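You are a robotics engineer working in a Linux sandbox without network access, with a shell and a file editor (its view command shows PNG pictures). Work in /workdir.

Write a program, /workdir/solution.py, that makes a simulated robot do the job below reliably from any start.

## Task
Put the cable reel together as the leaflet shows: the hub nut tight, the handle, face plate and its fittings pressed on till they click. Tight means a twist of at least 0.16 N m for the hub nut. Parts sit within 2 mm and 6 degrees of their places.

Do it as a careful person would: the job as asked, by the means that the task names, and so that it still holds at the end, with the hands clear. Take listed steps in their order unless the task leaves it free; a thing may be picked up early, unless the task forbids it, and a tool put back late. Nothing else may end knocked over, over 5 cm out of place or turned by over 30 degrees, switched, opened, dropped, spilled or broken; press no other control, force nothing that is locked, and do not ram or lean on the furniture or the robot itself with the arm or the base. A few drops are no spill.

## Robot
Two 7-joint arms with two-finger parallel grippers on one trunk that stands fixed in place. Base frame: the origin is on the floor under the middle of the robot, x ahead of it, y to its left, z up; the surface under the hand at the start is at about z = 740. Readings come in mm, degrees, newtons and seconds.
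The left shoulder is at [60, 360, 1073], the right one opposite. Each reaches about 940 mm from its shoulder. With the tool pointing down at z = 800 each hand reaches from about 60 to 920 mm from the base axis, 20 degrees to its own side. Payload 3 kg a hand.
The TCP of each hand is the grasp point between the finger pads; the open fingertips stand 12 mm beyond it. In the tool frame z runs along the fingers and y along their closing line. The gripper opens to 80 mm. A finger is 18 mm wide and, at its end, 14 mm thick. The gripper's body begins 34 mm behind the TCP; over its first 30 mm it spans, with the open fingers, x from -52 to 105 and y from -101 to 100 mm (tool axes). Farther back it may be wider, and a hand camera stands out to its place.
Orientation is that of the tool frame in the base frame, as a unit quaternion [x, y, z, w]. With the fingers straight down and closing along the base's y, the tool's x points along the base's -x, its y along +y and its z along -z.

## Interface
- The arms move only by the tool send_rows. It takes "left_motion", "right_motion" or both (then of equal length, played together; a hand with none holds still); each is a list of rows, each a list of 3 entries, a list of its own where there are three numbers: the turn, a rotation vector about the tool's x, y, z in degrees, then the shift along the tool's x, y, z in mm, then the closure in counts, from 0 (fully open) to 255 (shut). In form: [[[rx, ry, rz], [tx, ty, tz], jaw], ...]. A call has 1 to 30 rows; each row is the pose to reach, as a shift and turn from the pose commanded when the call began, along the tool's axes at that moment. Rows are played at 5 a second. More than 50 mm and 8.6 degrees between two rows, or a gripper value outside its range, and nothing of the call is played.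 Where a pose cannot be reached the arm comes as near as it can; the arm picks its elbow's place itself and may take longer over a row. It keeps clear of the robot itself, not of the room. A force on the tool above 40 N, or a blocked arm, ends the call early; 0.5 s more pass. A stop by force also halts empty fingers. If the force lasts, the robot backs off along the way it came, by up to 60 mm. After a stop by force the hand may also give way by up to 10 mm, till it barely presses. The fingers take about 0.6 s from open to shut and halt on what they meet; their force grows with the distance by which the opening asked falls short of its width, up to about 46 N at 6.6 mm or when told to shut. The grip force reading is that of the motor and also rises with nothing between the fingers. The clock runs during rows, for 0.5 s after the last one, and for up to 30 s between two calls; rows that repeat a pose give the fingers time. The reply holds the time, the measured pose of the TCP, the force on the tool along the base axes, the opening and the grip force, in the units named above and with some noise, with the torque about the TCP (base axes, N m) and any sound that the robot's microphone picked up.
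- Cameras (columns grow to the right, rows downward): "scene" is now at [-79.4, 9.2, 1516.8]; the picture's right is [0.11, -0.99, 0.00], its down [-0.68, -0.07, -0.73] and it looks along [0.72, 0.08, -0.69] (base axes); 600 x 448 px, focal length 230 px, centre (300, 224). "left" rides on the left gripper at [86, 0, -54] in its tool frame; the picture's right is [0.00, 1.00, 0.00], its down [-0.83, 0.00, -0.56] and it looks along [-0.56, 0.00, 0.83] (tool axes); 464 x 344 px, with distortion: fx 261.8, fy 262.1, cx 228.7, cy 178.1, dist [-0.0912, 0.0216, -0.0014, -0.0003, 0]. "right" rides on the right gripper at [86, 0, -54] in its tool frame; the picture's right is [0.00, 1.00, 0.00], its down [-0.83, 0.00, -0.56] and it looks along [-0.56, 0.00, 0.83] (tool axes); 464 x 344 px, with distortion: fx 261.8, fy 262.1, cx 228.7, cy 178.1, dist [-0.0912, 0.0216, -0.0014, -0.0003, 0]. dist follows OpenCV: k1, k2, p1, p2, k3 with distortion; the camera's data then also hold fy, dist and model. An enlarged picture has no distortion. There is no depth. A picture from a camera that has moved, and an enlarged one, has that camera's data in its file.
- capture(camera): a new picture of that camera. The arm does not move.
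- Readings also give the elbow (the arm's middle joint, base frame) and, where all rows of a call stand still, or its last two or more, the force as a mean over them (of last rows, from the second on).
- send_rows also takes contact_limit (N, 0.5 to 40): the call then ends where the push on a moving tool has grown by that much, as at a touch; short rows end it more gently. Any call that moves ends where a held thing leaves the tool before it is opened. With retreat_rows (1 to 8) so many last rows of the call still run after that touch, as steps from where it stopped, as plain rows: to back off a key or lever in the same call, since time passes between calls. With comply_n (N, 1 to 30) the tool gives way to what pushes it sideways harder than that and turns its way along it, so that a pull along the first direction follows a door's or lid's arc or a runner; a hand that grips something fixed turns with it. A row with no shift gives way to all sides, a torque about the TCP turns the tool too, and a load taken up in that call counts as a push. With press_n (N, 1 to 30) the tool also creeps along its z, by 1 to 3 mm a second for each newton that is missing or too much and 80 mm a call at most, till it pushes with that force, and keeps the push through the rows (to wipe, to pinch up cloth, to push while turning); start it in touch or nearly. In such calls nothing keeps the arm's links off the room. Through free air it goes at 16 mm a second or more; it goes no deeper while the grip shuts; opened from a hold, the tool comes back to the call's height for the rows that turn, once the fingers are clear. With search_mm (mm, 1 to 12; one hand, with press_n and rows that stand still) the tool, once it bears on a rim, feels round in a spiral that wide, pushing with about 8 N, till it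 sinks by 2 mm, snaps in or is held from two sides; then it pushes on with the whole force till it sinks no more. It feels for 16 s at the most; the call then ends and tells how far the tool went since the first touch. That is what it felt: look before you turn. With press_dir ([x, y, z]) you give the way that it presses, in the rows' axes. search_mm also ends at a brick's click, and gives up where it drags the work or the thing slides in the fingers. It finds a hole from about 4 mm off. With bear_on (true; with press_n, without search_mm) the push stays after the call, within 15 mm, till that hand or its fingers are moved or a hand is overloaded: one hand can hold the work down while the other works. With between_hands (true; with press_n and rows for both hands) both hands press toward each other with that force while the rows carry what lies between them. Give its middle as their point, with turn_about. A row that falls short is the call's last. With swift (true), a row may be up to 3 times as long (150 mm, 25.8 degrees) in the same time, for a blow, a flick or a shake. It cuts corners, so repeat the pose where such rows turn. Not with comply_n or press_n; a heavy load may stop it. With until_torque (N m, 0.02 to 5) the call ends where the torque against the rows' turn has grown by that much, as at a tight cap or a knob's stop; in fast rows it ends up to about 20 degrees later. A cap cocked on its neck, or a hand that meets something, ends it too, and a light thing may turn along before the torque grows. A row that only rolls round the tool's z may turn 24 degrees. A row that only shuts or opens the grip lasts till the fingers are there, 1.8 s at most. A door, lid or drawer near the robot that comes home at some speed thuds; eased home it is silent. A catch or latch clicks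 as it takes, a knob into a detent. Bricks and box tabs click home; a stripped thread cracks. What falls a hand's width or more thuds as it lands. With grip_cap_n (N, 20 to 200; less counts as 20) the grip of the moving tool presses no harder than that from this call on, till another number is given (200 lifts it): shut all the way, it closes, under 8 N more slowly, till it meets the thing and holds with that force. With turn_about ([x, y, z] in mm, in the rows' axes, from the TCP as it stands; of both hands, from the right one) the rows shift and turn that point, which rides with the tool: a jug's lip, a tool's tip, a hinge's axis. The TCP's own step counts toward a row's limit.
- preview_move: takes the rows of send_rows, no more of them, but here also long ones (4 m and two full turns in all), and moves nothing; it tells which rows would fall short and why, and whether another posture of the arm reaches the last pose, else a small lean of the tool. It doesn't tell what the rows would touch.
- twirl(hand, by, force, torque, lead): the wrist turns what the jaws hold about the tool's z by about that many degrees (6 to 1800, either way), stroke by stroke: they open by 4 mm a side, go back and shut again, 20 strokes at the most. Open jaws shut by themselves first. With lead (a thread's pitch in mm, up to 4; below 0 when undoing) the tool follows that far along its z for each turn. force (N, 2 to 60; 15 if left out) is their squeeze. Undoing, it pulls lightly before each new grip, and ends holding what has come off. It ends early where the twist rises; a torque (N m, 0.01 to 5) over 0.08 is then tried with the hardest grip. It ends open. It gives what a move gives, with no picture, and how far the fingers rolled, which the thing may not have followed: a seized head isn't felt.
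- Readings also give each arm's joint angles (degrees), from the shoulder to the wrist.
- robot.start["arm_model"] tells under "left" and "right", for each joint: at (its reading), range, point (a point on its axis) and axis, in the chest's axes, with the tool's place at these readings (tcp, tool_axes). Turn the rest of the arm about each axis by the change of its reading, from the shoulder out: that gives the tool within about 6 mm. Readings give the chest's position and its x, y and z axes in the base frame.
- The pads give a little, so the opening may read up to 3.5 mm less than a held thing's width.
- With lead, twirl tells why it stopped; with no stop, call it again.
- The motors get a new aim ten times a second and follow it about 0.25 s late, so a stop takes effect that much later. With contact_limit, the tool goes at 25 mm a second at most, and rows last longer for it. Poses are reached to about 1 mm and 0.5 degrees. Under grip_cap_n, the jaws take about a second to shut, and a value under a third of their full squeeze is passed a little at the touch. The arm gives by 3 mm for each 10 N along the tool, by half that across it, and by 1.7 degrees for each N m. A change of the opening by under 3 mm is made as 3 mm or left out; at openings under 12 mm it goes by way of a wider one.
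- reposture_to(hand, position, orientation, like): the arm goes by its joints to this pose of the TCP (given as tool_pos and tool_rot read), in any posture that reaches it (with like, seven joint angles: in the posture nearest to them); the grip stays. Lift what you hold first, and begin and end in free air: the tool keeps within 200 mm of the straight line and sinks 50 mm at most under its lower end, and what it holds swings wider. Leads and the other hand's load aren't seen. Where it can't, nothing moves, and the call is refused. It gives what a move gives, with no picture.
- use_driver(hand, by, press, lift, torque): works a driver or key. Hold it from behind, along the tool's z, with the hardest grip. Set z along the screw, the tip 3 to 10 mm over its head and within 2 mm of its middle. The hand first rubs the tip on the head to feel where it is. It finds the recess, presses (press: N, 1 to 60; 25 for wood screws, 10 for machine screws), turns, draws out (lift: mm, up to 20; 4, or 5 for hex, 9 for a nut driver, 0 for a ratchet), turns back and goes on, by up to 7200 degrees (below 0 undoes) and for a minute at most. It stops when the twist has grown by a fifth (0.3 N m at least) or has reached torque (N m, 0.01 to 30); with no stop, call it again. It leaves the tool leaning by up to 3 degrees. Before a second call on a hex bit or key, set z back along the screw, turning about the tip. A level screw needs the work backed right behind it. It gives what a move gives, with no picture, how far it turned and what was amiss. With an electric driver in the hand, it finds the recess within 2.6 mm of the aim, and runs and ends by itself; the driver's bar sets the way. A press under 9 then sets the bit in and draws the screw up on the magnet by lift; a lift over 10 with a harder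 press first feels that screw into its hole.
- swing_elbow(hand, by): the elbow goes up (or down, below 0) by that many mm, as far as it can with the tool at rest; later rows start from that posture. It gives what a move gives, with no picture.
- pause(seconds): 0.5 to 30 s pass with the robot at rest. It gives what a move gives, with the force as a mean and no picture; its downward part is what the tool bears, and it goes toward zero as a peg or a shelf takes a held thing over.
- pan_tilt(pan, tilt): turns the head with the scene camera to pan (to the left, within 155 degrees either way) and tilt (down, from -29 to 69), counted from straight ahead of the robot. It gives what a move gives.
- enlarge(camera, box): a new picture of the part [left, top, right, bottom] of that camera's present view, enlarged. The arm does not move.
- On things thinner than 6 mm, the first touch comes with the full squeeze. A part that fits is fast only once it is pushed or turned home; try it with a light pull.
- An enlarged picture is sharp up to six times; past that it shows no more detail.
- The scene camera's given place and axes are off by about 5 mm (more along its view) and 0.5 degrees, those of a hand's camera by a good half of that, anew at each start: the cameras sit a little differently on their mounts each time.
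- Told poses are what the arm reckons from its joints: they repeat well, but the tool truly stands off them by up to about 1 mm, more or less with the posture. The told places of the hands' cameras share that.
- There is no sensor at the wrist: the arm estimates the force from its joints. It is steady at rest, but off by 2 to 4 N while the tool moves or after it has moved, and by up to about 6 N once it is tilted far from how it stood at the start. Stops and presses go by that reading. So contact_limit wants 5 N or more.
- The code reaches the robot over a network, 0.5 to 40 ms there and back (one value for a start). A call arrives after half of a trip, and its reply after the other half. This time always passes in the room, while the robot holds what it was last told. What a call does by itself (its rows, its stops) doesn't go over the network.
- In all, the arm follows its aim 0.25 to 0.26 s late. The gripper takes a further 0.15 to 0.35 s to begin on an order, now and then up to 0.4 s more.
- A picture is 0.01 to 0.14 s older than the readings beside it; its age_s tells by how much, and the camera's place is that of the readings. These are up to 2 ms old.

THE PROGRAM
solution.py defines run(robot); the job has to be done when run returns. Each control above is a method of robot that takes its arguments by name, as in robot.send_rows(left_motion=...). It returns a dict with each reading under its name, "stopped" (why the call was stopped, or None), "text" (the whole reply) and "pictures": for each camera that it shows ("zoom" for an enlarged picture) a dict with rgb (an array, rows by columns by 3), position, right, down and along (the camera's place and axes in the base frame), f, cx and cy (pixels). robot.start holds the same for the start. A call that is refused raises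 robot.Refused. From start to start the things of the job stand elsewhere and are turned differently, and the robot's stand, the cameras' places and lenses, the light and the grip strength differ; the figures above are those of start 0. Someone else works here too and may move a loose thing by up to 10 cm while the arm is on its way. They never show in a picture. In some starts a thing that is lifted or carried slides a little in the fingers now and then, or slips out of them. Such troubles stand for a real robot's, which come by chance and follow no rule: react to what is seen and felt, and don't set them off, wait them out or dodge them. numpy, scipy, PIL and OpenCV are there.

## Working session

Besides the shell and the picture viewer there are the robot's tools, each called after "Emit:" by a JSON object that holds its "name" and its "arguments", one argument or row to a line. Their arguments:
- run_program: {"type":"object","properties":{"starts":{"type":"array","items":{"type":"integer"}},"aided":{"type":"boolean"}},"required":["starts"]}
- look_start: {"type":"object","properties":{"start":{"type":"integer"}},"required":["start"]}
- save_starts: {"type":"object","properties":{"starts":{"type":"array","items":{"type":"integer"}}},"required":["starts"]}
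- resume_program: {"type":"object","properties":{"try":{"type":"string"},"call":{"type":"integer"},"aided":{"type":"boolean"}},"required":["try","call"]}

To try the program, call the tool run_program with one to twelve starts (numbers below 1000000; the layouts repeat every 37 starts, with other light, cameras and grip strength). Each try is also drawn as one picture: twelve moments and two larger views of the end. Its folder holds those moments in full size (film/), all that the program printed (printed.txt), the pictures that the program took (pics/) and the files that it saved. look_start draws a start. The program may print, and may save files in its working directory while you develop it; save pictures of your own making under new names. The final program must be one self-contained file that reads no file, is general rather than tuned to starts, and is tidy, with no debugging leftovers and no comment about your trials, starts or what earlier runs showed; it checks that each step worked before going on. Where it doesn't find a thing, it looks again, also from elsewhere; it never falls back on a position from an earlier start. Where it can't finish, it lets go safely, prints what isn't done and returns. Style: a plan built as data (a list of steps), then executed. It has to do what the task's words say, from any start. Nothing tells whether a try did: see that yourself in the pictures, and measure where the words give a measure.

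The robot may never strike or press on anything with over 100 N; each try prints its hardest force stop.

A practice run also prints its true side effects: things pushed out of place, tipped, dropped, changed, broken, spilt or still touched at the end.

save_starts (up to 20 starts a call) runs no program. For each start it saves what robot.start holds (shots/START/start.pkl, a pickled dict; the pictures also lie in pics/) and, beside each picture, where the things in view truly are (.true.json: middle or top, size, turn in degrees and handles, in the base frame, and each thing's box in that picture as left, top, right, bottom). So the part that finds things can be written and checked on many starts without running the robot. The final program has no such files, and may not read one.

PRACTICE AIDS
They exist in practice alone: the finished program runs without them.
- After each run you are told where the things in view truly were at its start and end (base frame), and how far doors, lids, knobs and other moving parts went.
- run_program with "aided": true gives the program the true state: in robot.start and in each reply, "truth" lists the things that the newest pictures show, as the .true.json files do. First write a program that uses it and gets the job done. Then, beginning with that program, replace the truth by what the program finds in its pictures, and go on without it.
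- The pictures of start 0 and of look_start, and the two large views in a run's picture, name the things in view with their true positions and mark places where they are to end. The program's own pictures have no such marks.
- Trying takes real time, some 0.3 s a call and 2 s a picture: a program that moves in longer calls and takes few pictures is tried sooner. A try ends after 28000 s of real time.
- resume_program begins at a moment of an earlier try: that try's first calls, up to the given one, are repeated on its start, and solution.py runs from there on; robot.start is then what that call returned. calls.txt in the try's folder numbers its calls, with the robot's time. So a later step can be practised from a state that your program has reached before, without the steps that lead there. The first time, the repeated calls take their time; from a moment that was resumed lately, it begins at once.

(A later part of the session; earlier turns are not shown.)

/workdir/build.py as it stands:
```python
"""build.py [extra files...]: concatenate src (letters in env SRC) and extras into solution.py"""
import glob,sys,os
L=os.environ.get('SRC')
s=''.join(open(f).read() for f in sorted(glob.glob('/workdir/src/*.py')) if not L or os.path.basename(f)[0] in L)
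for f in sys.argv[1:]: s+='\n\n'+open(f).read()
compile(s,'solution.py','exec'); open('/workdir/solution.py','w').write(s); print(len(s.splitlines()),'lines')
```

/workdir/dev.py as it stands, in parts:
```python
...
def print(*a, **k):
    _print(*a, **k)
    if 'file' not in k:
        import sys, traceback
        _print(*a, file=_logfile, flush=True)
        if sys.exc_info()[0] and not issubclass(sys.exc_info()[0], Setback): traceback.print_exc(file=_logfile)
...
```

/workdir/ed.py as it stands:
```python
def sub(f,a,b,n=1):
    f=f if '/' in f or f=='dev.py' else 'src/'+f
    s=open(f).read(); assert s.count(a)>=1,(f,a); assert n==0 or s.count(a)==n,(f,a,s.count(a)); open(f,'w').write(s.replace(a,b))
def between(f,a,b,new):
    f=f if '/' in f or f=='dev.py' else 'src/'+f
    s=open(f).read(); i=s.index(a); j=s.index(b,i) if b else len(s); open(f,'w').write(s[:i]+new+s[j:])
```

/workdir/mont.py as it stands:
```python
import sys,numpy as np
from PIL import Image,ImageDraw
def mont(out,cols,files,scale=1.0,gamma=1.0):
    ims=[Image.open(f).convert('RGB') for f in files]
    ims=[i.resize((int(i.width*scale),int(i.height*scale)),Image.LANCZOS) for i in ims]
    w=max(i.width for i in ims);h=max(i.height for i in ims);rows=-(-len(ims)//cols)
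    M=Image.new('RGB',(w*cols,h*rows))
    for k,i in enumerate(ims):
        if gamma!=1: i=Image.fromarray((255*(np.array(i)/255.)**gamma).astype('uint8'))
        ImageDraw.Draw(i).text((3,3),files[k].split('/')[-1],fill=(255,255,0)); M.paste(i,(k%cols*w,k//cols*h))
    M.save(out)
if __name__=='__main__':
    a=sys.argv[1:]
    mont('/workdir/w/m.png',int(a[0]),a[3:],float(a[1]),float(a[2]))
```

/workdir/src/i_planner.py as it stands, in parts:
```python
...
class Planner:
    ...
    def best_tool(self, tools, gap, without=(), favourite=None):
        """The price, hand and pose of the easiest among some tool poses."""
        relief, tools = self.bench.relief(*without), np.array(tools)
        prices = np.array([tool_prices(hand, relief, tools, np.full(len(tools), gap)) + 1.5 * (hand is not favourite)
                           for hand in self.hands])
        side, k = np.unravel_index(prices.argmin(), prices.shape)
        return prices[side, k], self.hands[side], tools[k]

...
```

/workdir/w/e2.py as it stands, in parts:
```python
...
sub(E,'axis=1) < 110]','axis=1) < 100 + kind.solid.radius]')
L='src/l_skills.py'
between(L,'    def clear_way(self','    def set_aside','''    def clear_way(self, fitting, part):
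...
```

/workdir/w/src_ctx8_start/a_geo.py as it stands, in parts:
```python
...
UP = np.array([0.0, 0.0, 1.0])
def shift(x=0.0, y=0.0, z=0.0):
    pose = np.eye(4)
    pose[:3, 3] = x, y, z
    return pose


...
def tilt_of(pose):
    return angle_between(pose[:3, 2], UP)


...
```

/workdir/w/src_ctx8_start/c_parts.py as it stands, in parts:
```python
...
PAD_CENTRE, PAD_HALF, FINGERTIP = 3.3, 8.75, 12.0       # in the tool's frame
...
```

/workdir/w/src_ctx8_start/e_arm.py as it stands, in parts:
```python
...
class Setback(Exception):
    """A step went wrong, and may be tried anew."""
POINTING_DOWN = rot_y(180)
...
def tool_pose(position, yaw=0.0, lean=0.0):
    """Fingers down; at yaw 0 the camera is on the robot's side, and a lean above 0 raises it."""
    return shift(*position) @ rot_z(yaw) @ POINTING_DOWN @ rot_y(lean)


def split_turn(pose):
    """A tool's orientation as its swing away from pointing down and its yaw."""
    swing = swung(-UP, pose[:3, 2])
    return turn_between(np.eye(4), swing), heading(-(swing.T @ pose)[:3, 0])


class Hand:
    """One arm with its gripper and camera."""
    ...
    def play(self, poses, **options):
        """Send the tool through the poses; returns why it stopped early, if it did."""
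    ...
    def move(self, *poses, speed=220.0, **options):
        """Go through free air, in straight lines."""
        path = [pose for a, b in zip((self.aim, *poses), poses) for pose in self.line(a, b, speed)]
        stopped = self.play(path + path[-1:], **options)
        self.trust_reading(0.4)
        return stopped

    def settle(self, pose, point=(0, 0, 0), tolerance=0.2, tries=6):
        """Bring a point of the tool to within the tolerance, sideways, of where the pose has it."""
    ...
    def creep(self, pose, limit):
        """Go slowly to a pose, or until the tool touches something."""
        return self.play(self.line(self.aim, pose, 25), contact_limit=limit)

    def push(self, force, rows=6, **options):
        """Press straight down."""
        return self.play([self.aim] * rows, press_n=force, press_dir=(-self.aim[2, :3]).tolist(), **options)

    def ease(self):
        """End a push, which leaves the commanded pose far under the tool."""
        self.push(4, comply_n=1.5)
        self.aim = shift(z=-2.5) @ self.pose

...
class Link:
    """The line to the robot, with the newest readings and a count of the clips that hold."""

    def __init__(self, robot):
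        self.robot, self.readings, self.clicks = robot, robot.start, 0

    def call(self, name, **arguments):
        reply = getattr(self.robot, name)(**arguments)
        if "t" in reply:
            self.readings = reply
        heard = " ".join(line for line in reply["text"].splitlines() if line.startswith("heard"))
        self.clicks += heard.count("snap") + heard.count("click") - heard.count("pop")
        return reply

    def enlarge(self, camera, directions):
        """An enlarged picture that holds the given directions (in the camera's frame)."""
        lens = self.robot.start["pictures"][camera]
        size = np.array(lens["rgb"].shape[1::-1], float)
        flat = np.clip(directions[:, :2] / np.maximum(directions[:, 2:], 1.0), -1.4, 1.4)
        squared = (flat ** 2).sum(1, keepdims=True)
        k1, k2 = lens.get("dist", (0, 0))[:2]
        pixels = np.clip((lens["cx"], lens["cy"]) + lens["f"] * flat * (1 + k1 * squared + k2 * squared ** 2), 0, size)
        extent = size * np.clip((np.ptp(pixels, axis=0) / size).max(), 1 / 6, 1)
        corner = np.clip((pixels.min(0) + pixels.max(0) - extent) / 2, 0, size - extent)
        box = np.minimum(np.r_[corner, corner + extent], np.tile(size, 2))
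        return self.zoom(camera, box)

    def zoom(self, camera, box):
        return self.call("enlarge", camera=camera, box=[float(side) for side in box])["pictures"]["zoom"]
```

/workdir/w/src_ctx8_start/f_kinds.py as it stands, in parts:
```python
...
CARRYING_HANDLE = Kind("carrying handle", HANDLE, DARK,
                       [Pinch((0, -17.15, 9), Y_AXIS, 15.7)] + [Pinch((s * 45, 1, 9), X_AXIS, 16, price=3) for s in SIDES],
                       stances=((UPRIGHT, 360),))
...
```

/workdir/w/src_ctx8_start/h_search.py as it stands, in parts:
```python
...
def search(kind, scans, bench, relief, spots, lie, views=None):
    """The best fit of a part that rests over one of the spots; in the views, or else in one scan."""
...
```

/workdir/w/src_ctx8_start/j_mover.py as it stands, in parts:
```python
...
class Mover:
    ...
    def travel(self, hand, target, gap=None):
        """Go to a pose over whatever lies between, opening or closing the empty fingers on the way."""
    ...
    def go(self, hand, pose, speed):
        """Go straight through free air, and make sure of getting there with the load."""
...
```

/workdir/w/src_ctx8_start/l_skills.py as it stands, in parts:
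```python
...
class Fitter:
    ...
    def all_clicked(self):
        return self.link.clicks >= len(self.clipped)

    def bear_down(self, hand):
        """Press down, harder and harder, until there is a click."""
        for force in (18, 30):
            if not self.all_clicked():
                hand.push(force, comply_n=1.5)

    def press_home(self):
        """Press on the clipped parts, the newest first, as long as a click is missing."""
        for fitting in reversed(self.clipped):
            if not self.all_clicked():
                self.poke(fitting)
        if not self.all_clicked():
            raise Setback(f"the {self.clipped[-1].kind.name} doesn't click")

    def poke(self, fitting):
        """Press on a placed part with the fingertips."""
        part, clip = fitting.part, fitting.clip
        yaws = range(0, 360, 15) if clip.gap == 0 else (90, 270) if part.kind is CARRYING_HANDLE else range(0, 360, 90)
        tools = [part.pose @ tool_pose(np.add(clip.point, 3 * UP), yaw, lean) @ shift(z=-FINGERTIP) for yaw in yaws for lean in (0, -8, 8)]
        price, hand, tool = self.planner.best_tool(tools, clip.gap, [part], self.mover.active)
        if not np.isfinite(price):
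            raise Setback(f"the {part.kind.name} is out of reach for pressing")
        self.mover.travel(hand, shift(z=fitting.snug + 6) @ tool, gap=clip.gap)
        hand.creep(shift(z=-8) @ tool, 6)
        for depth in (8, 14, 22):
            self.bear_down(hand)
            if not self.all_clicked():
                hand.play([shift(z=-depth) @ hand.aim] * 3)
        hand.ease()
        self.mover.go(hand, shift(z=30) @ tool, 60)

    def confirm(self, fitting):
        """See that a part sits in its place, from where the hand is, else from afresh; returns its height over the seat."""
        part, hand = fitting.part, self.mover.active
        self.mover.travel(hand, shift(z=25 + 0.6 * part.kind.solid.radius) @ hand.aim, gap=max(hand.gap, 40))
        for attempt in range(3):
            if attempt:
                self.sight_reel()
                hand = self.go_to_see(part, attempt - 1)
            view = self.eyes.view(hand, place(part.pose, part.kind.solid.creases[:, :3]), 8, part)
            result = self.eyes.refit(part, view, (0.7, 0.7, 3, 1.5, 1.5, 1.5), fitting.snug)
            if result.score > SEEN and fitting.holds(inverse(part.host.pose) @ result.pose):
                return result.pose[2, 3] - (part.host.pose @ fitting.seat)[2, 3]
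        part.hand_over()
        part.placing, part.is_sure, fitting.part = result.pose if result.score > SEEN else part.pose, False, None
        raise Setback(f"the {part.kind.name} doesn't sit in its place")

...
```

```bash
cd /workdir; grep -n "STEP fit the reset cap" -A62 runs/030_start39/dev.log | cut -c1-230
```

```text
142:[416 t761] STEP fit the reset cap cpu 67
143-[416 t761]  take reset cap left price 0.9 last True width 16.0 lean 10 10 [686.1 -71.8 755. ] [785.8  78.6 814.6]
144-[420 t766]   see reset cap  0.76/171 [ 0.4 -1.  -0.3] [-0. -0. -3.] v051
145-[423 t771]   grip 14.9 [-0.4  0.7  2.4]
146-[428 t778]   see reset cap held 0.81/105 [ 0.7 -0.2  0. ] [-0.5  0.1  0. ] v052
147-[430 t779]   see face plate  0.68/652 [-0.4  0.9  0.1] [ 0.1  0.  -0.9] v053
148-[436 t788]     send_rows l {'press_n': 18}   [785.5  78.2 829.6] F [ 0.5  2.1 17.4] Mz 0.02 gap 14.9
149-[437 t789]     send_rows l {'press_n': 30}   [785.5  77.8 829.2] F [-0.3  2.6 29.4] Mz -0.01 gap 14.9
150-[438 t791]   release reset cap [-50.3  22.   18.4] [1.4 0.7 5.4]
151-[443 t796]   see reset cap  0.50/172 [0.  0.1 1.4] [ 0.1  0.  -0. ] v054
152-[446 t801]     send_rows l {'contact_limit': 6} stopped in row 6 (left hand): TOUCH  [784.5  79.  839.3] F [1.2 2.1 3.5] Mz 0.03 gap 0.0
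153-[447 t802]     send_rows l {'press_n': 18}   [784.2  78.8 838.1] F [ 1.4  0.8 16.5] Mz 0.0 gap 0.0
154-[448 t804]     send_rows l {'press_n': 30}   [784.3  78.7 837.8] F [ 1.3  1.1 29.1] Mz 0.0 gap 0.0
155-[449 t805]     send_rows l  stopped in row 3 (left hand): the force on the tool passed its limit at 40 N (the readings are from after the stop)  [785.8  78.9 839.1] F [-3.6  3.1 12.1] Mz -0.1 gap 5.9
156-[450 t807]     send_rows l {'press_n': 18}   [784.3  79.  837.8] F [-0.8  0.7 17.5] Mz -0.05 gap 0.3
157-[451 t809]     send_rows l {'press_n': 30}   [784.3  79.  837.6] F [-0.2  1.1 29.4] Mz -0.05 gap 0.3
158-[452 t810]     send_rows l  stopped in row 2 (left hand): the force on the tool passed its limit at 46 N (the readings are from after the stop)  [785.6  79.1 839.2] F [0.2 0.1 9.3] Mz 0.1 gap 0.0
159-[453 t811]     send_rows l {'press_n': 18}   [785.   79.  838.1] F [-0.3 -0.2 18.2] Mz 0.2 gap 0.0
160-[454 t813]     send_rows l {'press_n': 30}   [784.8  79.2 837.9] F [ 2.  -0.2 29.3] Mz 0.13 gap 0.0
161-[455 t814]     send_rows l  stopped in row 2 (left hand): the force on the tool passed its limit at 49 N (the readings are from after the stop)  [786.4  78.9 839.3] F [-0.6  0.6  8.3] Mz 0.05 gap 0.0
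162-[459 t822]     send_rows l {'contact_limit': 6} stopped in row 6 (left hand): TOUCH  [734.3  98.4 843.1] F [-0.4  1.4  3. ] Mz -0.06 gap 28.1
163-[460 t823]     send_rows l {'press_n': 18}   [734.4  98.5 842.8] F [-2.4  2.3 18.8] Mz -0.11 gap 28.1
164-[461 t825]     send_rows l {'press_n': 30}   [734.4  98.2 842.8] F [-1.2  1.7 29.5] Mz -0.13 gap 28.1
165-[462 t826]     send_rows l  stopped in row 3 (left hand): the force on the tool passed its limit at 41 N (the readings are from after the stop)  [736.   98.3 843.2] F [-0.5  0.6  7.7] Mz -0.03 gap 28.1
166-[463 t828]     send_rows l {'press_n': 18}   [736.1  98.4 843.1] F [ 0.   1.1 16.6] Mz 0.01 gap 28.1
167-[464 t830]     send_rows l {'press_n': 30}   [736.2  98.2 843. ] F [-0.5  1.1 28.7] Mz -0.04 gap 28.1
168-[465 t830]     send_rows l  stopped in row 2 (left hand): the force on the tool passed its limit at 46 N (the readings are from after the stop)  [737.7  98.2 843. ] F [-1.8  1.1  8. ] Mz -0.01 gap 28.1
169-[466 t832]     send_rows l {'press_n': 18}   [737.7  98.3 842.9] F [-2.   1.7 17.5] Mz -0.02 gap 28.1
170-[467 t834]     send_rows l {'press_n': 30}   [737.8  98.1 842.8] F [-2.1  1.3 29. ] Mz 0.09 gap 28.1
171-[468 t835]     send_rows l  stopped in row 2 (left hand): the force on the tool passed its limit at 57 N (the readings are from after the stop)  [740.1  97.6 843. ] F [-0.7 -0.7 15.2] Mz 0.14 gap 28.1
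172-fit the reset cap: the face plate is out of reach for pressing
173-[475 t847]   see face plate  0.73/1232 [ 3.  -0.3  0.4] [-0.1 -0.2  0.8] v055
174-[478 t851]   see reset cap  0.76/143 [ 0.  -0.1  1. ] [-0.6  0.2 -0. ] v056
175-[481 t856]     send_rows l {'contact_limit': 6} stopped in row 6 (left hand): TOUCH  [787.7  79.7 839.6] F [0.2 1.3 4.6] Mz -0.07 gap 0.0
176-[482 t858]     send_rows l {'press_n': 18}   [787.4  79.5 838. ] F [-1.7  1.2 16.7] Mz 0.03 gap 0.0
177-[483 t860]     send_rows l {'press_n': 30}   [787.5  79.7 837.6] F [ 0.5  1.2 29.8] Mz 0.01 gap 0.0
178-[485 t861]     send_rows l {'press_n': 18} stopped in row 1 (left hand): the force on the tool passed its limit at 40 N (the readings are from after the stop)  [788.8  79.8 839.6] F [-0.7  2.1  6.6] Mz -0.13 gap 0.0
179-[486 t863]     send_rows l {'press_n': 30}   [787.8  80.4 837.7] F [-1.6  2.  28.3] Mz -0.09 gap 0.0
180-[487 t864]     send_rows l  stopped in row 2 (left hand): the force on the tool passed its limit at 47 N (the readings are from after the stop)  [789.7  80.5 839.2] F [-2.6  1.1 10.4] Mz 0.15 gap 0.0
181-[488 t866]     send_rows l {'press_n': 18}   [789.4  80.9 838.2] F [-1.1  1.1 17.3] Mz 0.11 gap 0.0
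182-[489 t867]     send_rows l {'press_n': 30}   [789.8  81.  837.8] F [-1.4  0.9 28.2] Mz 0.02 gap 0.0
183-[490 t868]     send_rows l  stopped in row 2 (left hand): the force on the tool passed its limit at 56 N (the readings are from after the stop) ['heard: snap'] [791.9  81.3 838.2] F [ 0.5  0.  11.7] Mz -0.02 gap 0.0
184-[492 t872] STEP fit the pilot lens cpu 70
185-[492 t872]  take pilot lens right price 1.9 last True width 16.0 lean 0 0 [ 660.7 -261.5  755. ] [687.8  74.  814.9]
186-[498 t883]   see pilot lens  0.81/171 [ 0.6 -0.5  0. ] [ 0. -0.  0.] v057
187-[503 t890]   grip 14.9 [ 1.3  1.  -0.1]
188-[508 t896]   see pilot lens held 0.80/106 [-0.1 -0.   0.1] [-0.1  0.3  0. ] v058
189-[510 t898]   see face plate  0.69/779 [-1.2  0.5 -0.4] [ 0.1  0.2 -0.1] v059
190-[515 t905]     send_rows r {'contact_limit': 6} stopped in row 4 (right hand): TOUCH  [686.4  74.4 832.1] F [1.6 1.  0.8] Mz 0.09 gap 14.9
191-[516 t906]     send_rows r {'press_n': 10}   [685.8  74.3 827.7] F [-0.5 -0.8  8.6] Mz 0.16 gap 14.9
192-[518 t910]     send_rows r {'press_n': 18}   [685.6  74.  827.6] F [ 1.5  2.  18.3] Mz 0.15 gap 14.9
193-[519 t911]     send_rows r {'press_n': 30}  ['heard: snap'] [685.5  74.3 826.4] F [ 2.1  3.4 28.6] Mz 0.14 gap 14.9
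194-[520 t913]   release pilot lens [51.9 22.7 16.4] [3.5 4.2 5. ]
195-[525 t919]   see pilot lens  0.87/172 [-1.3  0.2  0.5] [-0.1  0.2  0. ] v060
196-[525 t919] STEP fit the winding peg cpu 72
197-[532 t932]   search winding peg things 0s 0.00 [ 0.  0. 12.] tilt 0 head 0 yaw 0 ['v061', 'v062']
198-[532 t932]   inspected winding peg False [ 590.9 -229.6  756.5] [ 590.9 -229.6  756.5] tilt 90
199-[542 t941]   search winding peg  0s 0.82 [ 634.5 -202.1  756.3] tilt 90 head 180 yaw -1 []
200-[549 t950]   search winding peg things 0s 0.83 [ 635.5 -202.2  756.3] tilt 90 head -0 yaw -92 ['v064', 'v065']
201-[549 t950]   inspected winding peg True [ 634.5 -202.1  756.3] [ 635.5 -202.2  756.5] tilt 90
202-[549 t950]  take winding peg right price 9.7 last False width 14.0 lean 30 50 [ 635.5 -202.2  756.5] [ 612.9 -150.3  751.5]
203-[553 t960]   see winding peg  0.82/184 [ 0.2  0.1 -0.5] [-0.  -0.  -0.1] v066
204-[558 t967]   grip 12.5 [ 1.2  2.  -0.1]
```

```bash
cd /workdir; grep -h "snap" runs/0{26,27,28,30}_start*/dev.log | grep -o "{.*}\|F \[[^]]*\]" | paste - - 2>/dev/null | head -0; for r in 026 027 028 030; do for d in runs/${r}_start*; do awk -v d=$d '/STEP/{s=$0; sub(/.*STEP /,"",s); sub(/ cpu.*/,"",s)} /snap/ && !/press_n|contact_limit/ {print d, s, $0}' $d/dev.log | cut -c1-240; done; done; grep -c "snap" runs/030_start*/dev.log | tr '\n' ' '
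```

```text
runs/030_start39 fit the reset cap [490 t868]     send_rows l  stopped in row 2 (left hand): the force on the tool passed its limit at 56 N (the readings are from after the stop) ['heard: snap'] [791.9  81.3 838.2] F [ 0.5  0.  11.7] Mz -0.
runs/030_start39/dev.log:8 runs/030_start75/dev.log:8 runs/030_start77/dev.log:8 runs/030_start78/dev.log:8 runs/030_start79/dev.log:8 runs/030_start80/dev.log:8 runs/030_start81/dev.log:7 runs/030_start82/dev.log:8 runs/030_start83/dev.log:8 runs/030_start85/dev.log:8 runs/030_start87/dev.log:8 runs/030_start88/dev.log:8 
```

```bash
cd /workdir; cat > t9.py <<'E'
import glob,re,collections
T=collections.defaultdict(dict)
for d in sorted(glob.glob('runs/0*_start*/dev.log')):
    run=d.split('/')[1]
    if int(run[:3])<24: continue
    step=None;n=0
    for l in open(d):
        if 'STEP' in l: step=l.split('STEP ')[1].split(' cpu')[0].split()[-1]; n=0
        m=re.search(r"press_n': (\d+)",l)
        if m and m[1]=='30': n+=1
        if 'snap' in l:
            T[run].setdefault(step,[]).append((m[1] if m else 'c' if 'contact' in l else 'X')+('*%d'%n if n>1 else ''))
for r,t in T.items(): print(r.ljust(14),'  '.join(f"{k[:4]} {','.join(v)}" for k,v in t.items()))
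E
python t9.py
```

```text
024_start2     hand 30  plat 30  modu 30  cap 18  lens 30  peg 18,18,30
024_start6     hand 30  plat 30  modu 18  cap 30  lens 18  peg 30,30,30
025_start10    hand 30  plat 30  modu 30  cap 30  lens 18  peg 30,30
025_start12    hand 30  plat 30  modu 30  cap 18  lens 30  peg 18,30,18
025_start13    hand 30  plat 30  modu 30  cap 30  lens 30  peg 18,18,30
025_start14    hand 30  plat 30  modu 18  cap 30  lens 30  peg 30,30,18
025_start8     hand 30  plat 30  modu 30  cap 30  lens 30  peg 30*2,30,30
025_start9     hand 30  plat 18  modu 18  cap 30  lens 30  peg 18,30,18
026_start10    hand 30  plat 30  modu 30  cap 30  lens 18  peg 18,30,18
026_start15    hand 30  plat 30  modu 18  cap 18  lens 30  peg 18,30,30
026_start16    hand 30
026_start17    hand 30  plat 30  modu 30  cap 30  lens 30  peg 30,18,30
026_start18    hand 30  plat 30  modu 18  cap 30  lens 18  peg 18,30,30
026_start19    hand 30  plat 30  modu 30  cap 30  lens 18  peg 18,30,30
027_start37    hand 30  plat 30  modu 18  cap 30  lens 30  peg 18,18,30
027_start38    hand 30  plat 30  modu 30  cap 18  lens 18  peg 30,30,18
027_start40    hand 30
027_start41    hand 30
027_start42    hand 30
027_start44    hand 30
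027_start48    hand 18  plat 30  modu 30  cap 18  lens 30  peg 30,30,18
027_start53    hand 30  plat 30  modu 30  cap 30
028_start40    hand 30
028_start41    hand 30  plat 30  modu 18  cap 30  lens 18  peg 30,18,18
028_start42    hand 30  plat 30  modu 30
028_start44    hand 30
028_start45    hand 30
028_start46    hand 30  plat 30  modu 30  cap 18  lens 30  peg 30,30
028_start49    hand 30  plat 30  modu 30  cap 30  lens 18  peg 30,30,18
028_start53    hand 30  plat 30  modu 30  cap 18  lens 30  peg 30,30,30
029_start39    hand 30
029_start42    hand 30  plat 30  modu 30  cap 30  lens 30  peg 30,30,30
029_start43    hand 30  plat 30  modu 18  cap 18  lens 18  peg 30,30,18
029_start44    hand 30
029_start46    hand 30
029_start47    hand 30  plat 30
030_start39    hand 30  plat 30  modu 30  cap X*10  lens 30  peg 18,30,18
030_start75    hand 30  plat 30  modu 18  cap 18  lens 30  peg 18,30,30
030_start77    hand 30  plat 30  modu 18  cap 30  lens 30  peg 30,30,30
030_start78    hand 30  plat 30  modu 30  cap 30  lens 18  peg 30,30,30
030_start79    hand 30  plat 30  modu 18  cap 30  lens 18  peg 30,30,30
030_start80    hand 30  plat 30  modu 18  cap 30  lens 18  peg 30,30,30
030_start81    hand 30  plat 30  modu 18  cap 30  lens 18  peg 18,18
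030_start82    hand 30  plat 30  modu 18  cap 18  lens 30  peg 30,18,18
030_start83    hand 30  plat 30  modu 30  cap 30  lens 30  peg 30,18,30
030_start85    hand 30  plat 30  modu 30  cap 18  lens 18  peg 30,30,18
030_start87    hand 30  plat 30  modu 30  cap 18  lens 30  peg 30,30,18
030_start88    hand 30  plat 30  modu 30  cap 30  lens 30  peg 18,30,30
```

```bash
cd /workdir; sed -n 428,492p runs/030_start39/calls.log | cut -c1-260 | grep -v enlarge | sed 's/send_rows l//; s/(the readings are from after the stop)//; s/the force on the tool//' | head -36; python mont.py 4 0.8 1 runs/030_start39/v052* runs/030_start39/v054* runs/030_start39/v056* runs/030_start39/v060*; grep -n "CAP_PIN\|^CAP\|^PLATE\|^SOCKET" -A1 src/c_parts.py | head -40
```

```text
497 882.8 pause r    [ 660.5 -261.7  827.9] F [ 0.3  2.6 -1.3] Mz 0.26 gap 39.6 elbow [ 297.  -373.  1297.1] q [-10  33  19 114 -18  36  19] 0
499 884.4 send_rows r    [ 661.8 -261.9  785.1] F [ 0.3  1.6 -0.7] Mz 0.18 gap 24.4 elbow [ 318.1 -371.9 1273.1] q [ -8  38  17 112 -20  33  20] 5
500 886.2 send_rows r {'contact_limit': 7}   [ 661.3 -262.3  763.2] F [ 1.5  2.5 -0.2] Mz 0.12 gap 24.4 elbow [ 326.8 -376.1 1259.9] q [ -9  41  17 111 -22  31  21] 7
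501 887.2 send_rows r    [ 661.  -261.7  762.4] F [ 0.   1.3 -0.7] Mz 0.15 gap 24.4 elbow [ 327.  -373.9 1260. ] q [ -8  41  17 111 -22  31  22] 2
502 888.1 send_rows r    [ 661.  -261.6  762.4] F [ 1.3  1.  -0.2] Mz 0.13 gap 24.4 elbow [ 328.  -373.8 1258.9] q [ -8  41  17 111 -22  32  21] 2
503 889.6 send_rows r    [ 661.  -261.7  762.4] F [ 1.3  1.  -0.1] Mz 0.13 gap 14.9 elbow [ 328.  -373.8 1258.9] q [ -8  41  17 111 -22  32  21] 3
504 891.1 send_rows r    [ 661.5 -261.7  777.3] F [ 0.8  2.2 -1. ] Mz 0.16 gap 14.9 elbow [ 321.  -374.9 1268. ] q [ -9  39  18 112 -21  33  21] 5
505 892.8 send_rows r    [ 661.4 -261.7  842. ] F [-0.1  1.8 -1.2] Mz 0.14 gap 14.9 elbow [ 291.1 -374.9 1303. ] q [-11  31  20 113 -17  39  18] 6
506 895.5 send_rows r    [686.5  73.7 860.9] F [-0.2  0.4 -0.3] Mz 0.19 gap 14.9 elbow [ 334.9 -226.8 1188.1] q [ 20  56  23  68 -22  61  26] 11
507 896.5 pause r    [686.9  73.5 861.4] F [-0.1  0.5 -0.2] Mz 0.19 gap 14.9 elbow [ 334.9 -226.8 1188.1] q [ 20  56  23  68 -22  61  26] 0
509 897.6 pause r    [686.9  73.5 861.3] F [-0.1  0.6 -0.3] Mz 0.19 gap 14.9 elbow [ 334.9 -226.8 1188.1] q [ 20  56  23  68 -22  61  26] 0
511 900.8 send_rows r {'contact_limit': 8}   [686.9  74.1 837.8] F [1.8 0.7 0.4] Mz 0.18 gap 14.9 elbow [ 338.9 -224.2 1173.9] q [ 20  58  23  66 -22  60  26] 7
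512 901.7 send_rows r    [686.9  74.1 837.9] F [0.7 1.7 0.7] Mz 0.17 gap 14.9 elbow [ 338.9 -223.1 1173.9] q [ 20  58  23  66 -22  60  26] 2
513 902.6 send_rows r    [686.1  74.6 837.9] F [ 0.6  1.5 -0.4] Mz 0.12 gap 14.9 elbow [ 339.  -223.  1174.8] q [ 20  58  23  66 -22  60  26] 2
514 903.5 send_rows r    [686.2  74.5 836.7] F [-1.   1.8 -1. ] Mz 0.11 gap 14.9 elbow [ 339.  -223.  1174.1] q [ 20  58  23  66 -22  60  26] 2
515 904.9 send_rows r {'contact_limit': 6} stopped in row 4 (right hand): TOUCH  [686.4  74.4 832.1] F [1.6 1.  0.8] Mz 0.09 gap 14.9 elbow [ 339.1 -223.1 1173.1] q [ 20  58  22  67 -23  59  26] 5
516 906.2 send_rows r {'press_n': 10}   [685.8  74.3 827.7] F [-0.5 -0.8  8.6] Mz 0.16 gap 14.9 elbow [ 338.9 -221.9 1172.1] q [ 21  59  22  67 -23  58  26] 4
517 907.9 send_rows r {'press_n': 4}   [685.5  73.9 827.8] F [2.  1.2 3.6] Mz 0.16 gap 14.9 elbow [ 338.9 -221.9 1172.1] q [ 21  59  22  67 -23  58  26] 6
518 909.6 send_rows r {'press_n': 18}   [685.6  74.  827.6] F [ 1.5  2.  18.3] Mz 0.15 gap 14.9 elbow [ 339.3 -223.  1173.2] q [ 20  58  22  68 -23  57  26] 6
519 911.3 send_rows r {'press_n': 30}  ['heard: snap'] [685.5  74.3 826.4] F [ 2.1  3.4 28.6] Mz 0.14 gap 14.9 elbow [ 338.9 -223.9 1174.2] q [ 20  58  22  68 -23  56  27] 6
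520 913.0 send_rows r {'press_n': 4}   [684.7  73.8 826.3] F [3.5 4.2 5. ] Mz 0.13 gap 14.9 elbow [ 339.1 -222.8 1173.9] q [ 20  58  22  68 -23  57  26] 6
521 915.0 send_rows r    [684.9  74.  826.8] F [ 0.8  1.9 -0.9] Mz 0.14 gap 23.8 elbow [ 339.1 -222.8 1173.9] q [ 20  58  22  68 -23  57  26] 3
522 916.5 send_rows r    [683.7  73.  852.2] F [ 0.7  1.5 -0.4] Mz 0.02 gap 23.8 elbow [ 334.9 -225.1 1187.1] q [ 20  56  22  68 -22  60  26] 5
523 918.0 send_rows r    [683.2  73.7 883.4] F [ 1.   2.1 -0.2] Mz 0.04 gap 39.9 elbow [ 328.9 -227.1 1201. ] q [ 20  53  23  68 -21  62  26] 5
524 919.0 pause r    [683.2  73.7 883.2] F [ 1.1  2.2 -0.1] Mz 0.05 gap 39.9 elbow [ 330.  -227.1 1201. ] q [ 20  53  23  68 -21  62  26] 0
526 925.4 send_rows r    [ 586.4 -209.1  859.9] F [ 2.2  2.3 -0.1] Mz -0.07 gap 60.1 elbow [ 257.2 -356.  1334. ] q [-11  24  30 124 -40  45 -51] 16
527 926.9 send_rows r    [ 586.7 -209.5  822.6] F [1.4 2.2 0.5] Mz 0.0 gap 60.1 elbow [ 277.9 -356.1 1316. ] q [ -9  28  27 123 -44  42 -48] 5
528 927.9 pause r    [ 586.8 -209.6  822.7] F [1.5 2.3 0.4] Mz 0.0 gap 60.1 elbow [ 277.9 -356.1 1316. ] q [ -9  28  27 123 -44  42 -48] 0
530 931.0 send_rows r    [ 602.5 -239.3  823.4] F [1.5 1.  0.8] Mz 0.16 gap 60.1 elbow [ 295.1 -458.  1278.1] q [ -36   40   47  117  -24   47 -115] 13
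531 932.0 pause r    [ 602.5 -239.3  823.5] F [1.5 1.1 0.8] Mz 0.16 gap 60.1 elbow [ 295.1 -458.  1278.1] q [ -36   40   47  117  -24   47 -115] 0
533 934.5 send_rows r    [ 602.1 -239.2  859.7] F [ 0.4  1.4 -0.8] Mz 0.09 gap 79.9 elbow [ 277.9 -458.  1294.9] q [ -40   37   52  118  -22   50 -116] 5
534 939.0 send_rows r    [ 497.1 -263.8  968.1] F [ 0.   1.7 -1.5] Mz 0.21 gap 79.9 elbow [  84.2 -297.1 1392.9] q [-38 -13  51 145  15  44 -18] 20
535 939.7 send_rows r    [ 497.4 -263.8  968. ] F [-0.3  1.6 -0.9] Mz 0.2 gap 79.9 elbow [  84.2 -297.1 1392.9] q [-38 -13  51 145  14  44 -18] 1
536 940.7 pause r    [ 497.4 -263.8  967.9] F [-0.4  1.7 -0.8] Mz 0.2 gap 79.9 elbow [  84.2 -297.1 1392.9] q [-38 -13  51 145  14  44 -18] 0
543 943.3 send_rows r    [ 636.9 -201.2  859.2] F [ 0.8  2.3 -0.4] Mz 0.18 gap 60.1 elbow [ 289.  -400.8 1302.9] q [-23  33  40 116 -31  42  16] 8
544 944.8 send_rows r    [ 637.2 -201.5  825. ] F [ 0.4  2.1 -0.7] Mz 0.21 gap 60.1 elbow [ 304.  -400.1 1286. ] q [-21  37  36 115 -34  39  18] 5
7:CAP_PIN, LENS_PIN = (-50.3, 22.1), (50.3, 22.1)
8-LOBE = [(0, 0)] + [radius * compass(angle)[:2] for radius, angle in ((14.3, -18), (15.8, -9), (15.8, 9), (14.3, 18))]
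--
36:PLATE = Solid([tube(0, 94, 6.6, 16.6), tube(84, 88, 0, 6.6), square(0, 0, 58.5, 16.6, 24.6),
37-               square(0, 0, 51.6, 6.6, 24.6, cut=True), block(-22.3, 22.3, -62.4, -42, 16.6, 16.9)]
--
39:              + [stud(2.9, 16.6, 23.6, 0.5, pin) for pin in (CAP_PIN, LENS_PIN)], 2.0)
40:SOCKET = Solid([square(0, 0, 58.9, 17, 24.3), square(0, 0, 50, 0, 17), block(-2.55, 2.55, 6.5, 15.7, 17, 24.3, cut=True)]
41-               + [block(s * 7.35, s * 15, -13.8, -8.6, 17, 24.3, cut=True) for s in SIDES], 1.5)
42:CAP = Solid([stud(8, 0, 11, 1.2), *blind_hole(8)], 0.8)
43-PEG = Solid([stud(7, 0, 24, 1.2), *blind_hole(12)], 0.8)
```

View /workdir/w/m.png

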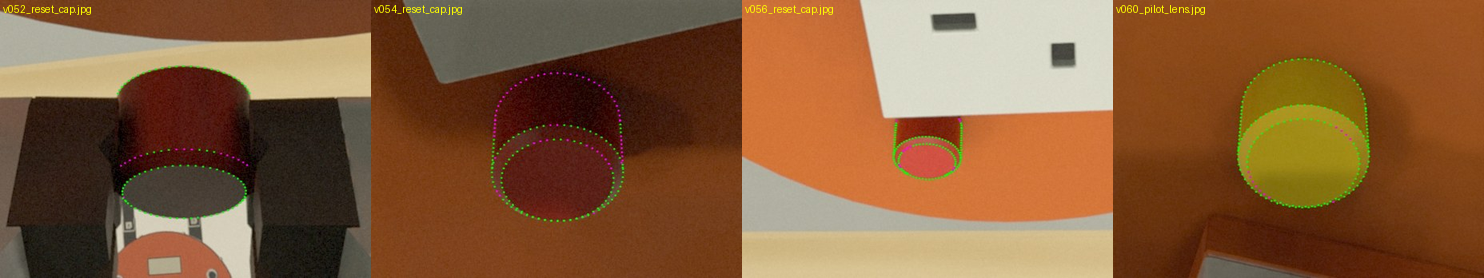

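```bash
cd /workdir; sed -n 444,452p runs/030_start39/calls.txt | cut -c1-160; sed -n 's/^\(43[5-9]\|44[4-9]\) /&/p' runs/030_start39/calls.log | cut -c1-220; cat > solution.py <<'E'
import numpy as np
from scipy.spatial.transform import Rotation
def run(robot):
    r = robot.start
    down = Rotation.from_quat(r["left_tool_rot"]).inv().apply([0, 0, -1])
    print(down, r["left_force"], r["left_tool_pos"])
    for _ in range(10):
        r = robot.send_rows(left_motion=[[[0, 0, 0], (1.2 * down).tolist(), 255]] * 5)
        heard = [l for l in r["text"].splitlines() if l.startswith("heard")]
        print(r["left_force"], r["left_tool_pos"], r["left_finger_gap"], r["stopped"], heard)
        if heard or r["stopped"]:
            break
E
```

```text
444 798.2 s send_rows
445 799.1 s send_rows
446 800.8 s send_rows
447 802.5 s send_rows
448 804.2 s send_rows
449 805.4 s send_rows
450 807.1 s send_rows
451 808.8 s send_rows
452 809.7 s send_rows
435 785.8 send_rows l {'contact_limit': 6}   [785.1  78.3 829.8] F [0.4 1.7 6.8] Mz 0.03 gap 14.9 elbow [ 345.2  255.  1193. ] q [20 54  3 75 -6 41 12] 5
436 787.5 send_rows l {'press_n': 18}   [785.5  78.2 829.6] F [ 0.5  2.1 17.4] Mz 0.02 gap 14.9 elbow [ 345.2  255.  1193. ] q [20 54  2 75 -6 41 12] 6
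437 789.2 send_rows l {'press_n': 30}   [785.5  77.8 829.2] F [-0.3  2.6 29.4] Mz -0.01 gap 14.9 elbow [ 343.8  254.  1194. ] q [20 54  2 76 -6 40 12] 6
438 790.9 send_rows l {'press_n': 4}   [784.2  79.  830.4] F [1.4 0.7 5.4] Mz -0.01 gap 14.9 elbow [ 343.9  254.8 1194.9] q [20 53  2 75 -6 41 12] 6
439 792.4 send_rows l    [783.3  79.1 829.5] F [0.8 1.3 2.1] Mz -0.01 gap 23.8 elbow [ 343.9  254.9 1195.9] q [20 53  2 76 -6 41 12] 3
444 798.2 send_rows l    [784.2  79.2 852. ] F [-0.3 -1.   1.9] Mz 0.07 gap 0.0 elbow [ 346.   266.9 1200. ] q [16 53  7 73 -6 47 -4] 6
445 799.1 send_rows l    [784.1  79.  849.4] F [ 0.  -0.4  2.7] Mz 0.09 gap 0.0 elbow [ 346.8  267.1 1198.1] q [16 53  7 73 -6 47 -4] 2
446 800.8 send_rows l {'contact_limit': 6} stopped in row 6 (left hand): TOUCH  [784.5  79.  839.3] F [1.2 2.1 3.5] Mz 0.03 gap 0.0 elbow [ 349.1  266.1 1192.1] q [16 54  7 72 -6 46 -4] 6
447 802.5 send_rows l {'press_n': 18}   [784.2  78.8 838.1] F [ 1.4  0.8 16.5] Mz 0.0 gap 0.0 elbow [ 347.9  264.8 1193. ] q [16 54  6 73 -7 45 -4] 6
448 804.2 send_rows l {'press_n': 30}   [784.3  78.7 837.8] F [ 1.3  1.1 29.1] Mz 0.0 gap 0.0 elbow [ 347.9  264.8 1193. ] q [17 54  6 73 -7 45 -4] 6
449 805.4 send_rows l  stopped in row 3 (left hand): the force on the tool passed its limit at 40 N (the readings are from after the stop)  [785.8  78.9 839.1] F [-3.6  3.1 12.1] Mz -0.1 gap 5.9 elbow [ 347.9  264.8 1193
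```

Emit:
{"name": "resume_program", "arguments": {
  "try": "030_start39",
  "call": 448
}}

```text
start 39: the program ran to its end; ended at 816 s after 8 calls; force stops 1, the hardest at 41 N; side effects: kit button is still touched; picture: runs/031_start39/film.png
truly, at the start (base frame, mm): reel shell middle [801.0, 120.0, 775.0], turned -90.0 degrees; lead guide middle [609.0, 254.0, 770.0], turned 21.0 degrees; nylon washer middle [567.0, 417.0, 752.0], turned 177.0 degrees; nylon washer middle [615.0, 200.0, 753.0], turned -90.0 degrees; winding drum middle [884.0, 397.0, 768.0], turned 106.0 degrees; carrying handle middle [625.0, 498.0, 758.0], turned -5.0 degrees; hub nut middle [614.0, 22.0, 756.0], turned -111.0 degrees; face plate middle [836.0, -99.0, 762.0], turned 87.0 degrees; socket module middle [592.0, 128.0, 761.0], turned -62.0 degrees; reset cap middle [686.0, -72.0, 754.0], turned -141.0 degrees; pilot lens middle [661.0, -262.0, 754.0], turned 42.0 degrees; winding peg middle [616.0, -68.0, 756.0], turned -71.0 degrees; winding peg middle [692.0, -146.0, 756.0], turned 1.0 degrees; winding peg middle [591.0, -230.0, 756.0], turned 6.0 degrees; lifeboat middle [725.0, -430.0, 746.0], turned -90.0 degrees; grey work board middle [750.0, 120.0, 744.0], turned -90.0 degrees
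truly, at the end (base frame, mm): reel shell middle [734.0, 109.0, 775.0], turned -177.0 degrees; lead guide middle [645.0, 95.0, 779.0], turned 3.0 degrees; nylon washer middle [735.0, 99.0, 779.0], turned 164.0 degrees; nylon washer middle [734.0, 100.0, 762.0], turned 179.0 degrees; winding drum middle [735.0, 99.0, 785.0], turned -32.0 degrees; carrying handle middle [729.0, 222.0, 775.0], turned -177.0 degrees; hub nut middle [734.0, 99.0, 791.0], turned -150.0 degrees; face plate middle [735.0, 99.0, 810.0], turned -178.0 degrees; socket module middle [735.0, 99.0, 818.0], turned -178.0 degrees; reset cap middle [786.0, 78.0, 820.0], turned 170.0 degrees; pilot lens middle [661.0, -262.0, 754.0], turned 42.0 degrees; winding peg middle [618.0, -69.0, 756.0], turned -23.0 degrees; winding peg middle [693.0, -144.0, 756.0], turned 64.0 degrees; winding peg middle [591.0, -228.0, 756.0], turned 90.0 degrees; grey work board middle [750.0, 120.0, 744.0], turned -90.0 degrees; reel leaflet middle [1106.0, 168.0, 873.0], turned -91.0 degrees
[ 0.14846178 -0.01436192  0.98881385] [1.3, 1.1, 29.1] [784.2, 78.6, 837.8]
[0.7, 1.5, 30.7] [784.2, 78.6, 837.8] 0.0 None []
[0.3, 1.7, 32.3] [784.3, 78.6, 837.8] 0.0 None []
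[-1.2, 2.3, 35.5] [784.4, 78.6, 837.7] 0.0 None []
[-1.9, 2.6, 37.1] [784.6, 78.5, 837.7] 0.0 None []
[-2.8, 2.9, 38.7] [784.9, 78.6, 837.8] 0.0 None []
[-3.1, 3.1, 39.9] [785.2, 78.5, 837.7] 0.0 None []
[-1.3, 2.8, 41.1] [785.2, 78.3, 837.7] 0.0 None []
[-1.0, 1.7, 8.4] [786.7, 78.2, 839.1] 7.9 stopped in row 2 (left hand): the force on the tool passed its limit at 41 N (the readings are from after the stop); the commanded pose is now the measured one []
```

```bash
cd /workdir; python build.py; cat >> solution.py <<'E'

def run(robot):
    link = Link(robot); hand = Hand(link, "left"); hand.jaw = 255
    def say(tag):
        r = link.readings
        print(tag, r["left_force"], r["left_moment"], r["left_tool_pos"], f"tilt {tilt_of(hand.pose @ POINTING_DOWN):.1f}", r["stopped"], link.clicks)
    hand.ease(); hand.move(shift(z=20) @ hand.aim, speed=60)
    yaw = split_turn(hand.pose)[1]
    tool = tool_pose((785.5, 78, 845), yaw)
    hand.move(tool, speed=60); hand.settle(tool); say("over")
    hand.creep(shift(z=-12) @ tool, 6); say("touch")
    for f in (18, 24, 30):
        hand.push(f, comply_n=1.5); say(f)
        if link.clicks: return
    for _ in range(8):
        stopped = hand.play([shift(z=-1.2) @ hand.aim] * 5); say("ramp")
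        if link.clicks or stopped: return
E
```

```text
2419 lines
```

Emit:
{"name": "resume_program", "arguments": {
  "try": "030_start39",
  "call": 448
}}

```text
start 39: the program ran to its end; ended at 818 s after 9 calls; force stops 0; side effects: kit button is still touched; picture: runs/032_start39/film.png
truly, at the start (base frame, mm): reel shell middle [801.0, 120.0, 775.0], turned -90.0 degrees; lead guide middle [609.0, 254.0, 770.0], turned 21.0 degrees; nylon washer middle [567.0, 417.0, 752.0], turned 177.0 degrees; nylon washer middle [615.0, 200.0, 753.0], turned -90.0 degrees; winding drum middle [884.0, 397.0, 768.0], turned 106.0 degrees; carrying handle middle [625.0, 498.0, 758.0], turned -5.0 degrees; hub nut middle [614.0, 22.0, 756.0], turned -111.0 degrees; face plate middle [836.0, -99.0, 762.0], turned 87.0 degrees; socket module middle [592.0, 128.0, 761.0], turned -62.0 degrees; reset cap middle [686.0, -72.0, 754.0], turned -141.0 degrees; pilot lens middle [661.0, -262.0, 754.0], turned 42.0 degrees; winding peg middle [616.0, -68.0, 756.0], turned -71.0 degrees; winding peg middle [692.0, -146.0, 756.0], turned 1.0 degrees; winding peg middle [591.0, -230.0, 756.0], turned 6.0 degrees; lifeboat middle [725.0, -430.0, 746.0], turned -90.0 degrees; grey work board middle [750.0, 120.0, 744.0], turned -90.0 degrees
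truly, at the end (base frame, mm): reel shell middle [734.0, 109.0, 775.0], turned -177.0 degrees; lead guide middle [644.0, 95.0, 779.0], turned 3.0 degrees; carrying handle middle [729.0, 222.0, 775.0], turned -177.0 degrees; face plate middle [734.0, 99.0, 810.0], turned -179.0 degrees; socket module middle [735.0, 99.0, 818.0], turned -179.0 degrees; reset cap middle [785.0, 78.0, 819.0], turned 169.0 degrees; pilot lens middle [661.0, -262.0, 754.0], turned 42.0 degrees; winding peg middle [618.0, -69.0, 756.0], turned -23.0 degrees; winding peg middle [693.0, -144.0, 756.0], turned 64.0 degrees; winding peg middle [591.0, -228.0, 756.0], turned 90.0 degrees; grey work board middle [750.0, 120.0, 744.0], turned -90.0 degrees; reel leaflet middle [1106.0, 168.0, 873.0], turned -91.0 degrees; teal shorts middle [1097.0, -184.0, 773.0], its own corners (two of the hem, then the upper outer ends) [[1048.0, -174.0, 741.0], [1054.0, -291.0, 741.0], [1163.0, -305.0, 744.0], [1188.0, -156.0, 743.0]], the middle of its top edge [1117.0, -260.0, 741.0], 18% lying open; lifeboat middle [725.0, -500.0, 746.0], turned -90.0 degrees; lifeboat middle [725.0, -430.0, 746.0], turned -90.0 degrees; radar mast middle [725.0, -570.0, 758.0], turned -90.0 degrees
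over [0.8, -0.4, 2.5] [0.01, 0.0, 0.09] [785.6, 77.9, 845.5] tilt 0.2 None 0
touch [2.8, -0.9, 5.8] [-0.01, 0.15, 0.13] [786.5, 77.7, 839.2] tilt 0.2 stopped in row 5 (left hand): the force on the tool changed by as much as was asked; the commanded pose now lies on the row's line, as far along as the tool got 0
18 [1.9, -0.7, 18.3] [-0.06, 0.08, 0.14] [787.2, 77.3, 838.1] tilt 0.4 None 0
24 [0.2, 0.1, 23.9] [-0.07, 0.07, 0.16] [787.6, 77.0, 838.0] tilt 0.5 None 0
30 [0.3, 0.0, 29.6] [-0.09, 0.09, 0.16] [787.6, 77.2, 837.8] tilt 0.7 None 0
ramp [-1.3, 1.8, 30.6] [0.02, 0.14, 0.16] [787.4, 76.9, 836.8] tilt 0.6 None 1
```

```bash
cd /workdir; cat > e1.py <<'E'
from ed import *
between('src/l_skills.py','    def bear_down(self, hand):','    def confirm(self, fitting):','''    def bear_down(self, hand):
        """Press down, harder and harder, until there is a click; beyond 30 N that takes small steps."""
        for force in (18, 30):
            if not self.all_clicked():
                hand.push(force, comply_n=1.5)
        for _ in range(6):
            if self.all_clicked() or hand.force[2] > 36.5 or hand.play([shift(z=-1.2) @ hand.aim] * 5):
                break

    def press_home(self):
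        """While a click is missing, press on the newest clipped part and, if one has come undone, on the older ones."""
        for fitting in reversed(self.clipped if self.link.pops else self.clipped[-1:]):
            if not self.all_clicked():
                self.poke(fitting)
        if not self.all_clicked():
            raise Setback(f"the {self.clipped[-1].kind.name} doesn't click")

    def poke(self, fitting):
        """Press on a placed part with the fingertips, upright if they can be: leaning, they jam it."""
        part, clip = fitting.part, fitting.clip
        yaws = range(0, 360, 15) if clip.gap == 0 else (90, 270) if part.kind is CARRYING_HANDLE else range(0, 360, 90)
        for leans in ((0,), (-6, 6)):
            tools = [part.pose @ tool_pose(np.add(clip.point, 3 * UP), yaw, lean) @ shift(z=-FINGERTIP)
                     for yaw in yaws for lean in leans]
            price, hand, tool = self.planner.best_tool(tools, clip.gap, [part], self.mover.active)
            if np.isfinite(price):
                break
        else:
            return
        self.mover.travel(hand, shift(z=fitting.snug + 6) @ tool, gap=clip.gap)
        hand.creep(shift(z=-8) @ tool, 6)
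        self.bear_down(hand)
        if not self.all_clicked():
            hand.push(25, comply_n=1.5)
            hand.play([shift(z=-16) @ hand.aim] * 3)    # one short shove, which the arm's own force stop ends
        hand.ease()
        self.mover.go(hand, shift(z=30) @ tool, 60)

''')
sub('e_arm.py','''    """The line to the robot, with the newest readings and a count of the clips that hold."""''','''    """The line to the robot, with the newest readings and counts of the clips heard to take and to come undone."""''')
sub('e_arm.py','self.robot, self.readings, self.clicks = robot, robot.start, 0','self.robot, self.readings, self.clicks, self.pops = robot, robot.start, 0, 0')
sub('e_arm.py','''        self.clicks += heard.count("snap") + heard.count("click") - heard.count("pop")
''','''        self.clicks += heard.count("snap") + heard.count("click")
        self.pops += heard.count("pop")
''')
sub('l_skills.py','return self.link.clicks >= len(self.clipped)','return self.link.clicks - self.link.pops >= len(self.clipped)')
E
python e1.py; python build.py dev.py; grep -n "clicks" solution.py
```

```text
2519 lines
717:        self.robot, self.readings, self.clicks, self.pops = robot, robot.start, 0, 0
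724:        self.clicks += heard.count("snap") + heard.count("click")
1940:    """How a part is pressed on till it clicks."""
2177:        """Put a part in its place and, if it is one that clicks, press it home."""
2240:        return self.link.clicks - self.link.pops >= len(self.clipped)
```

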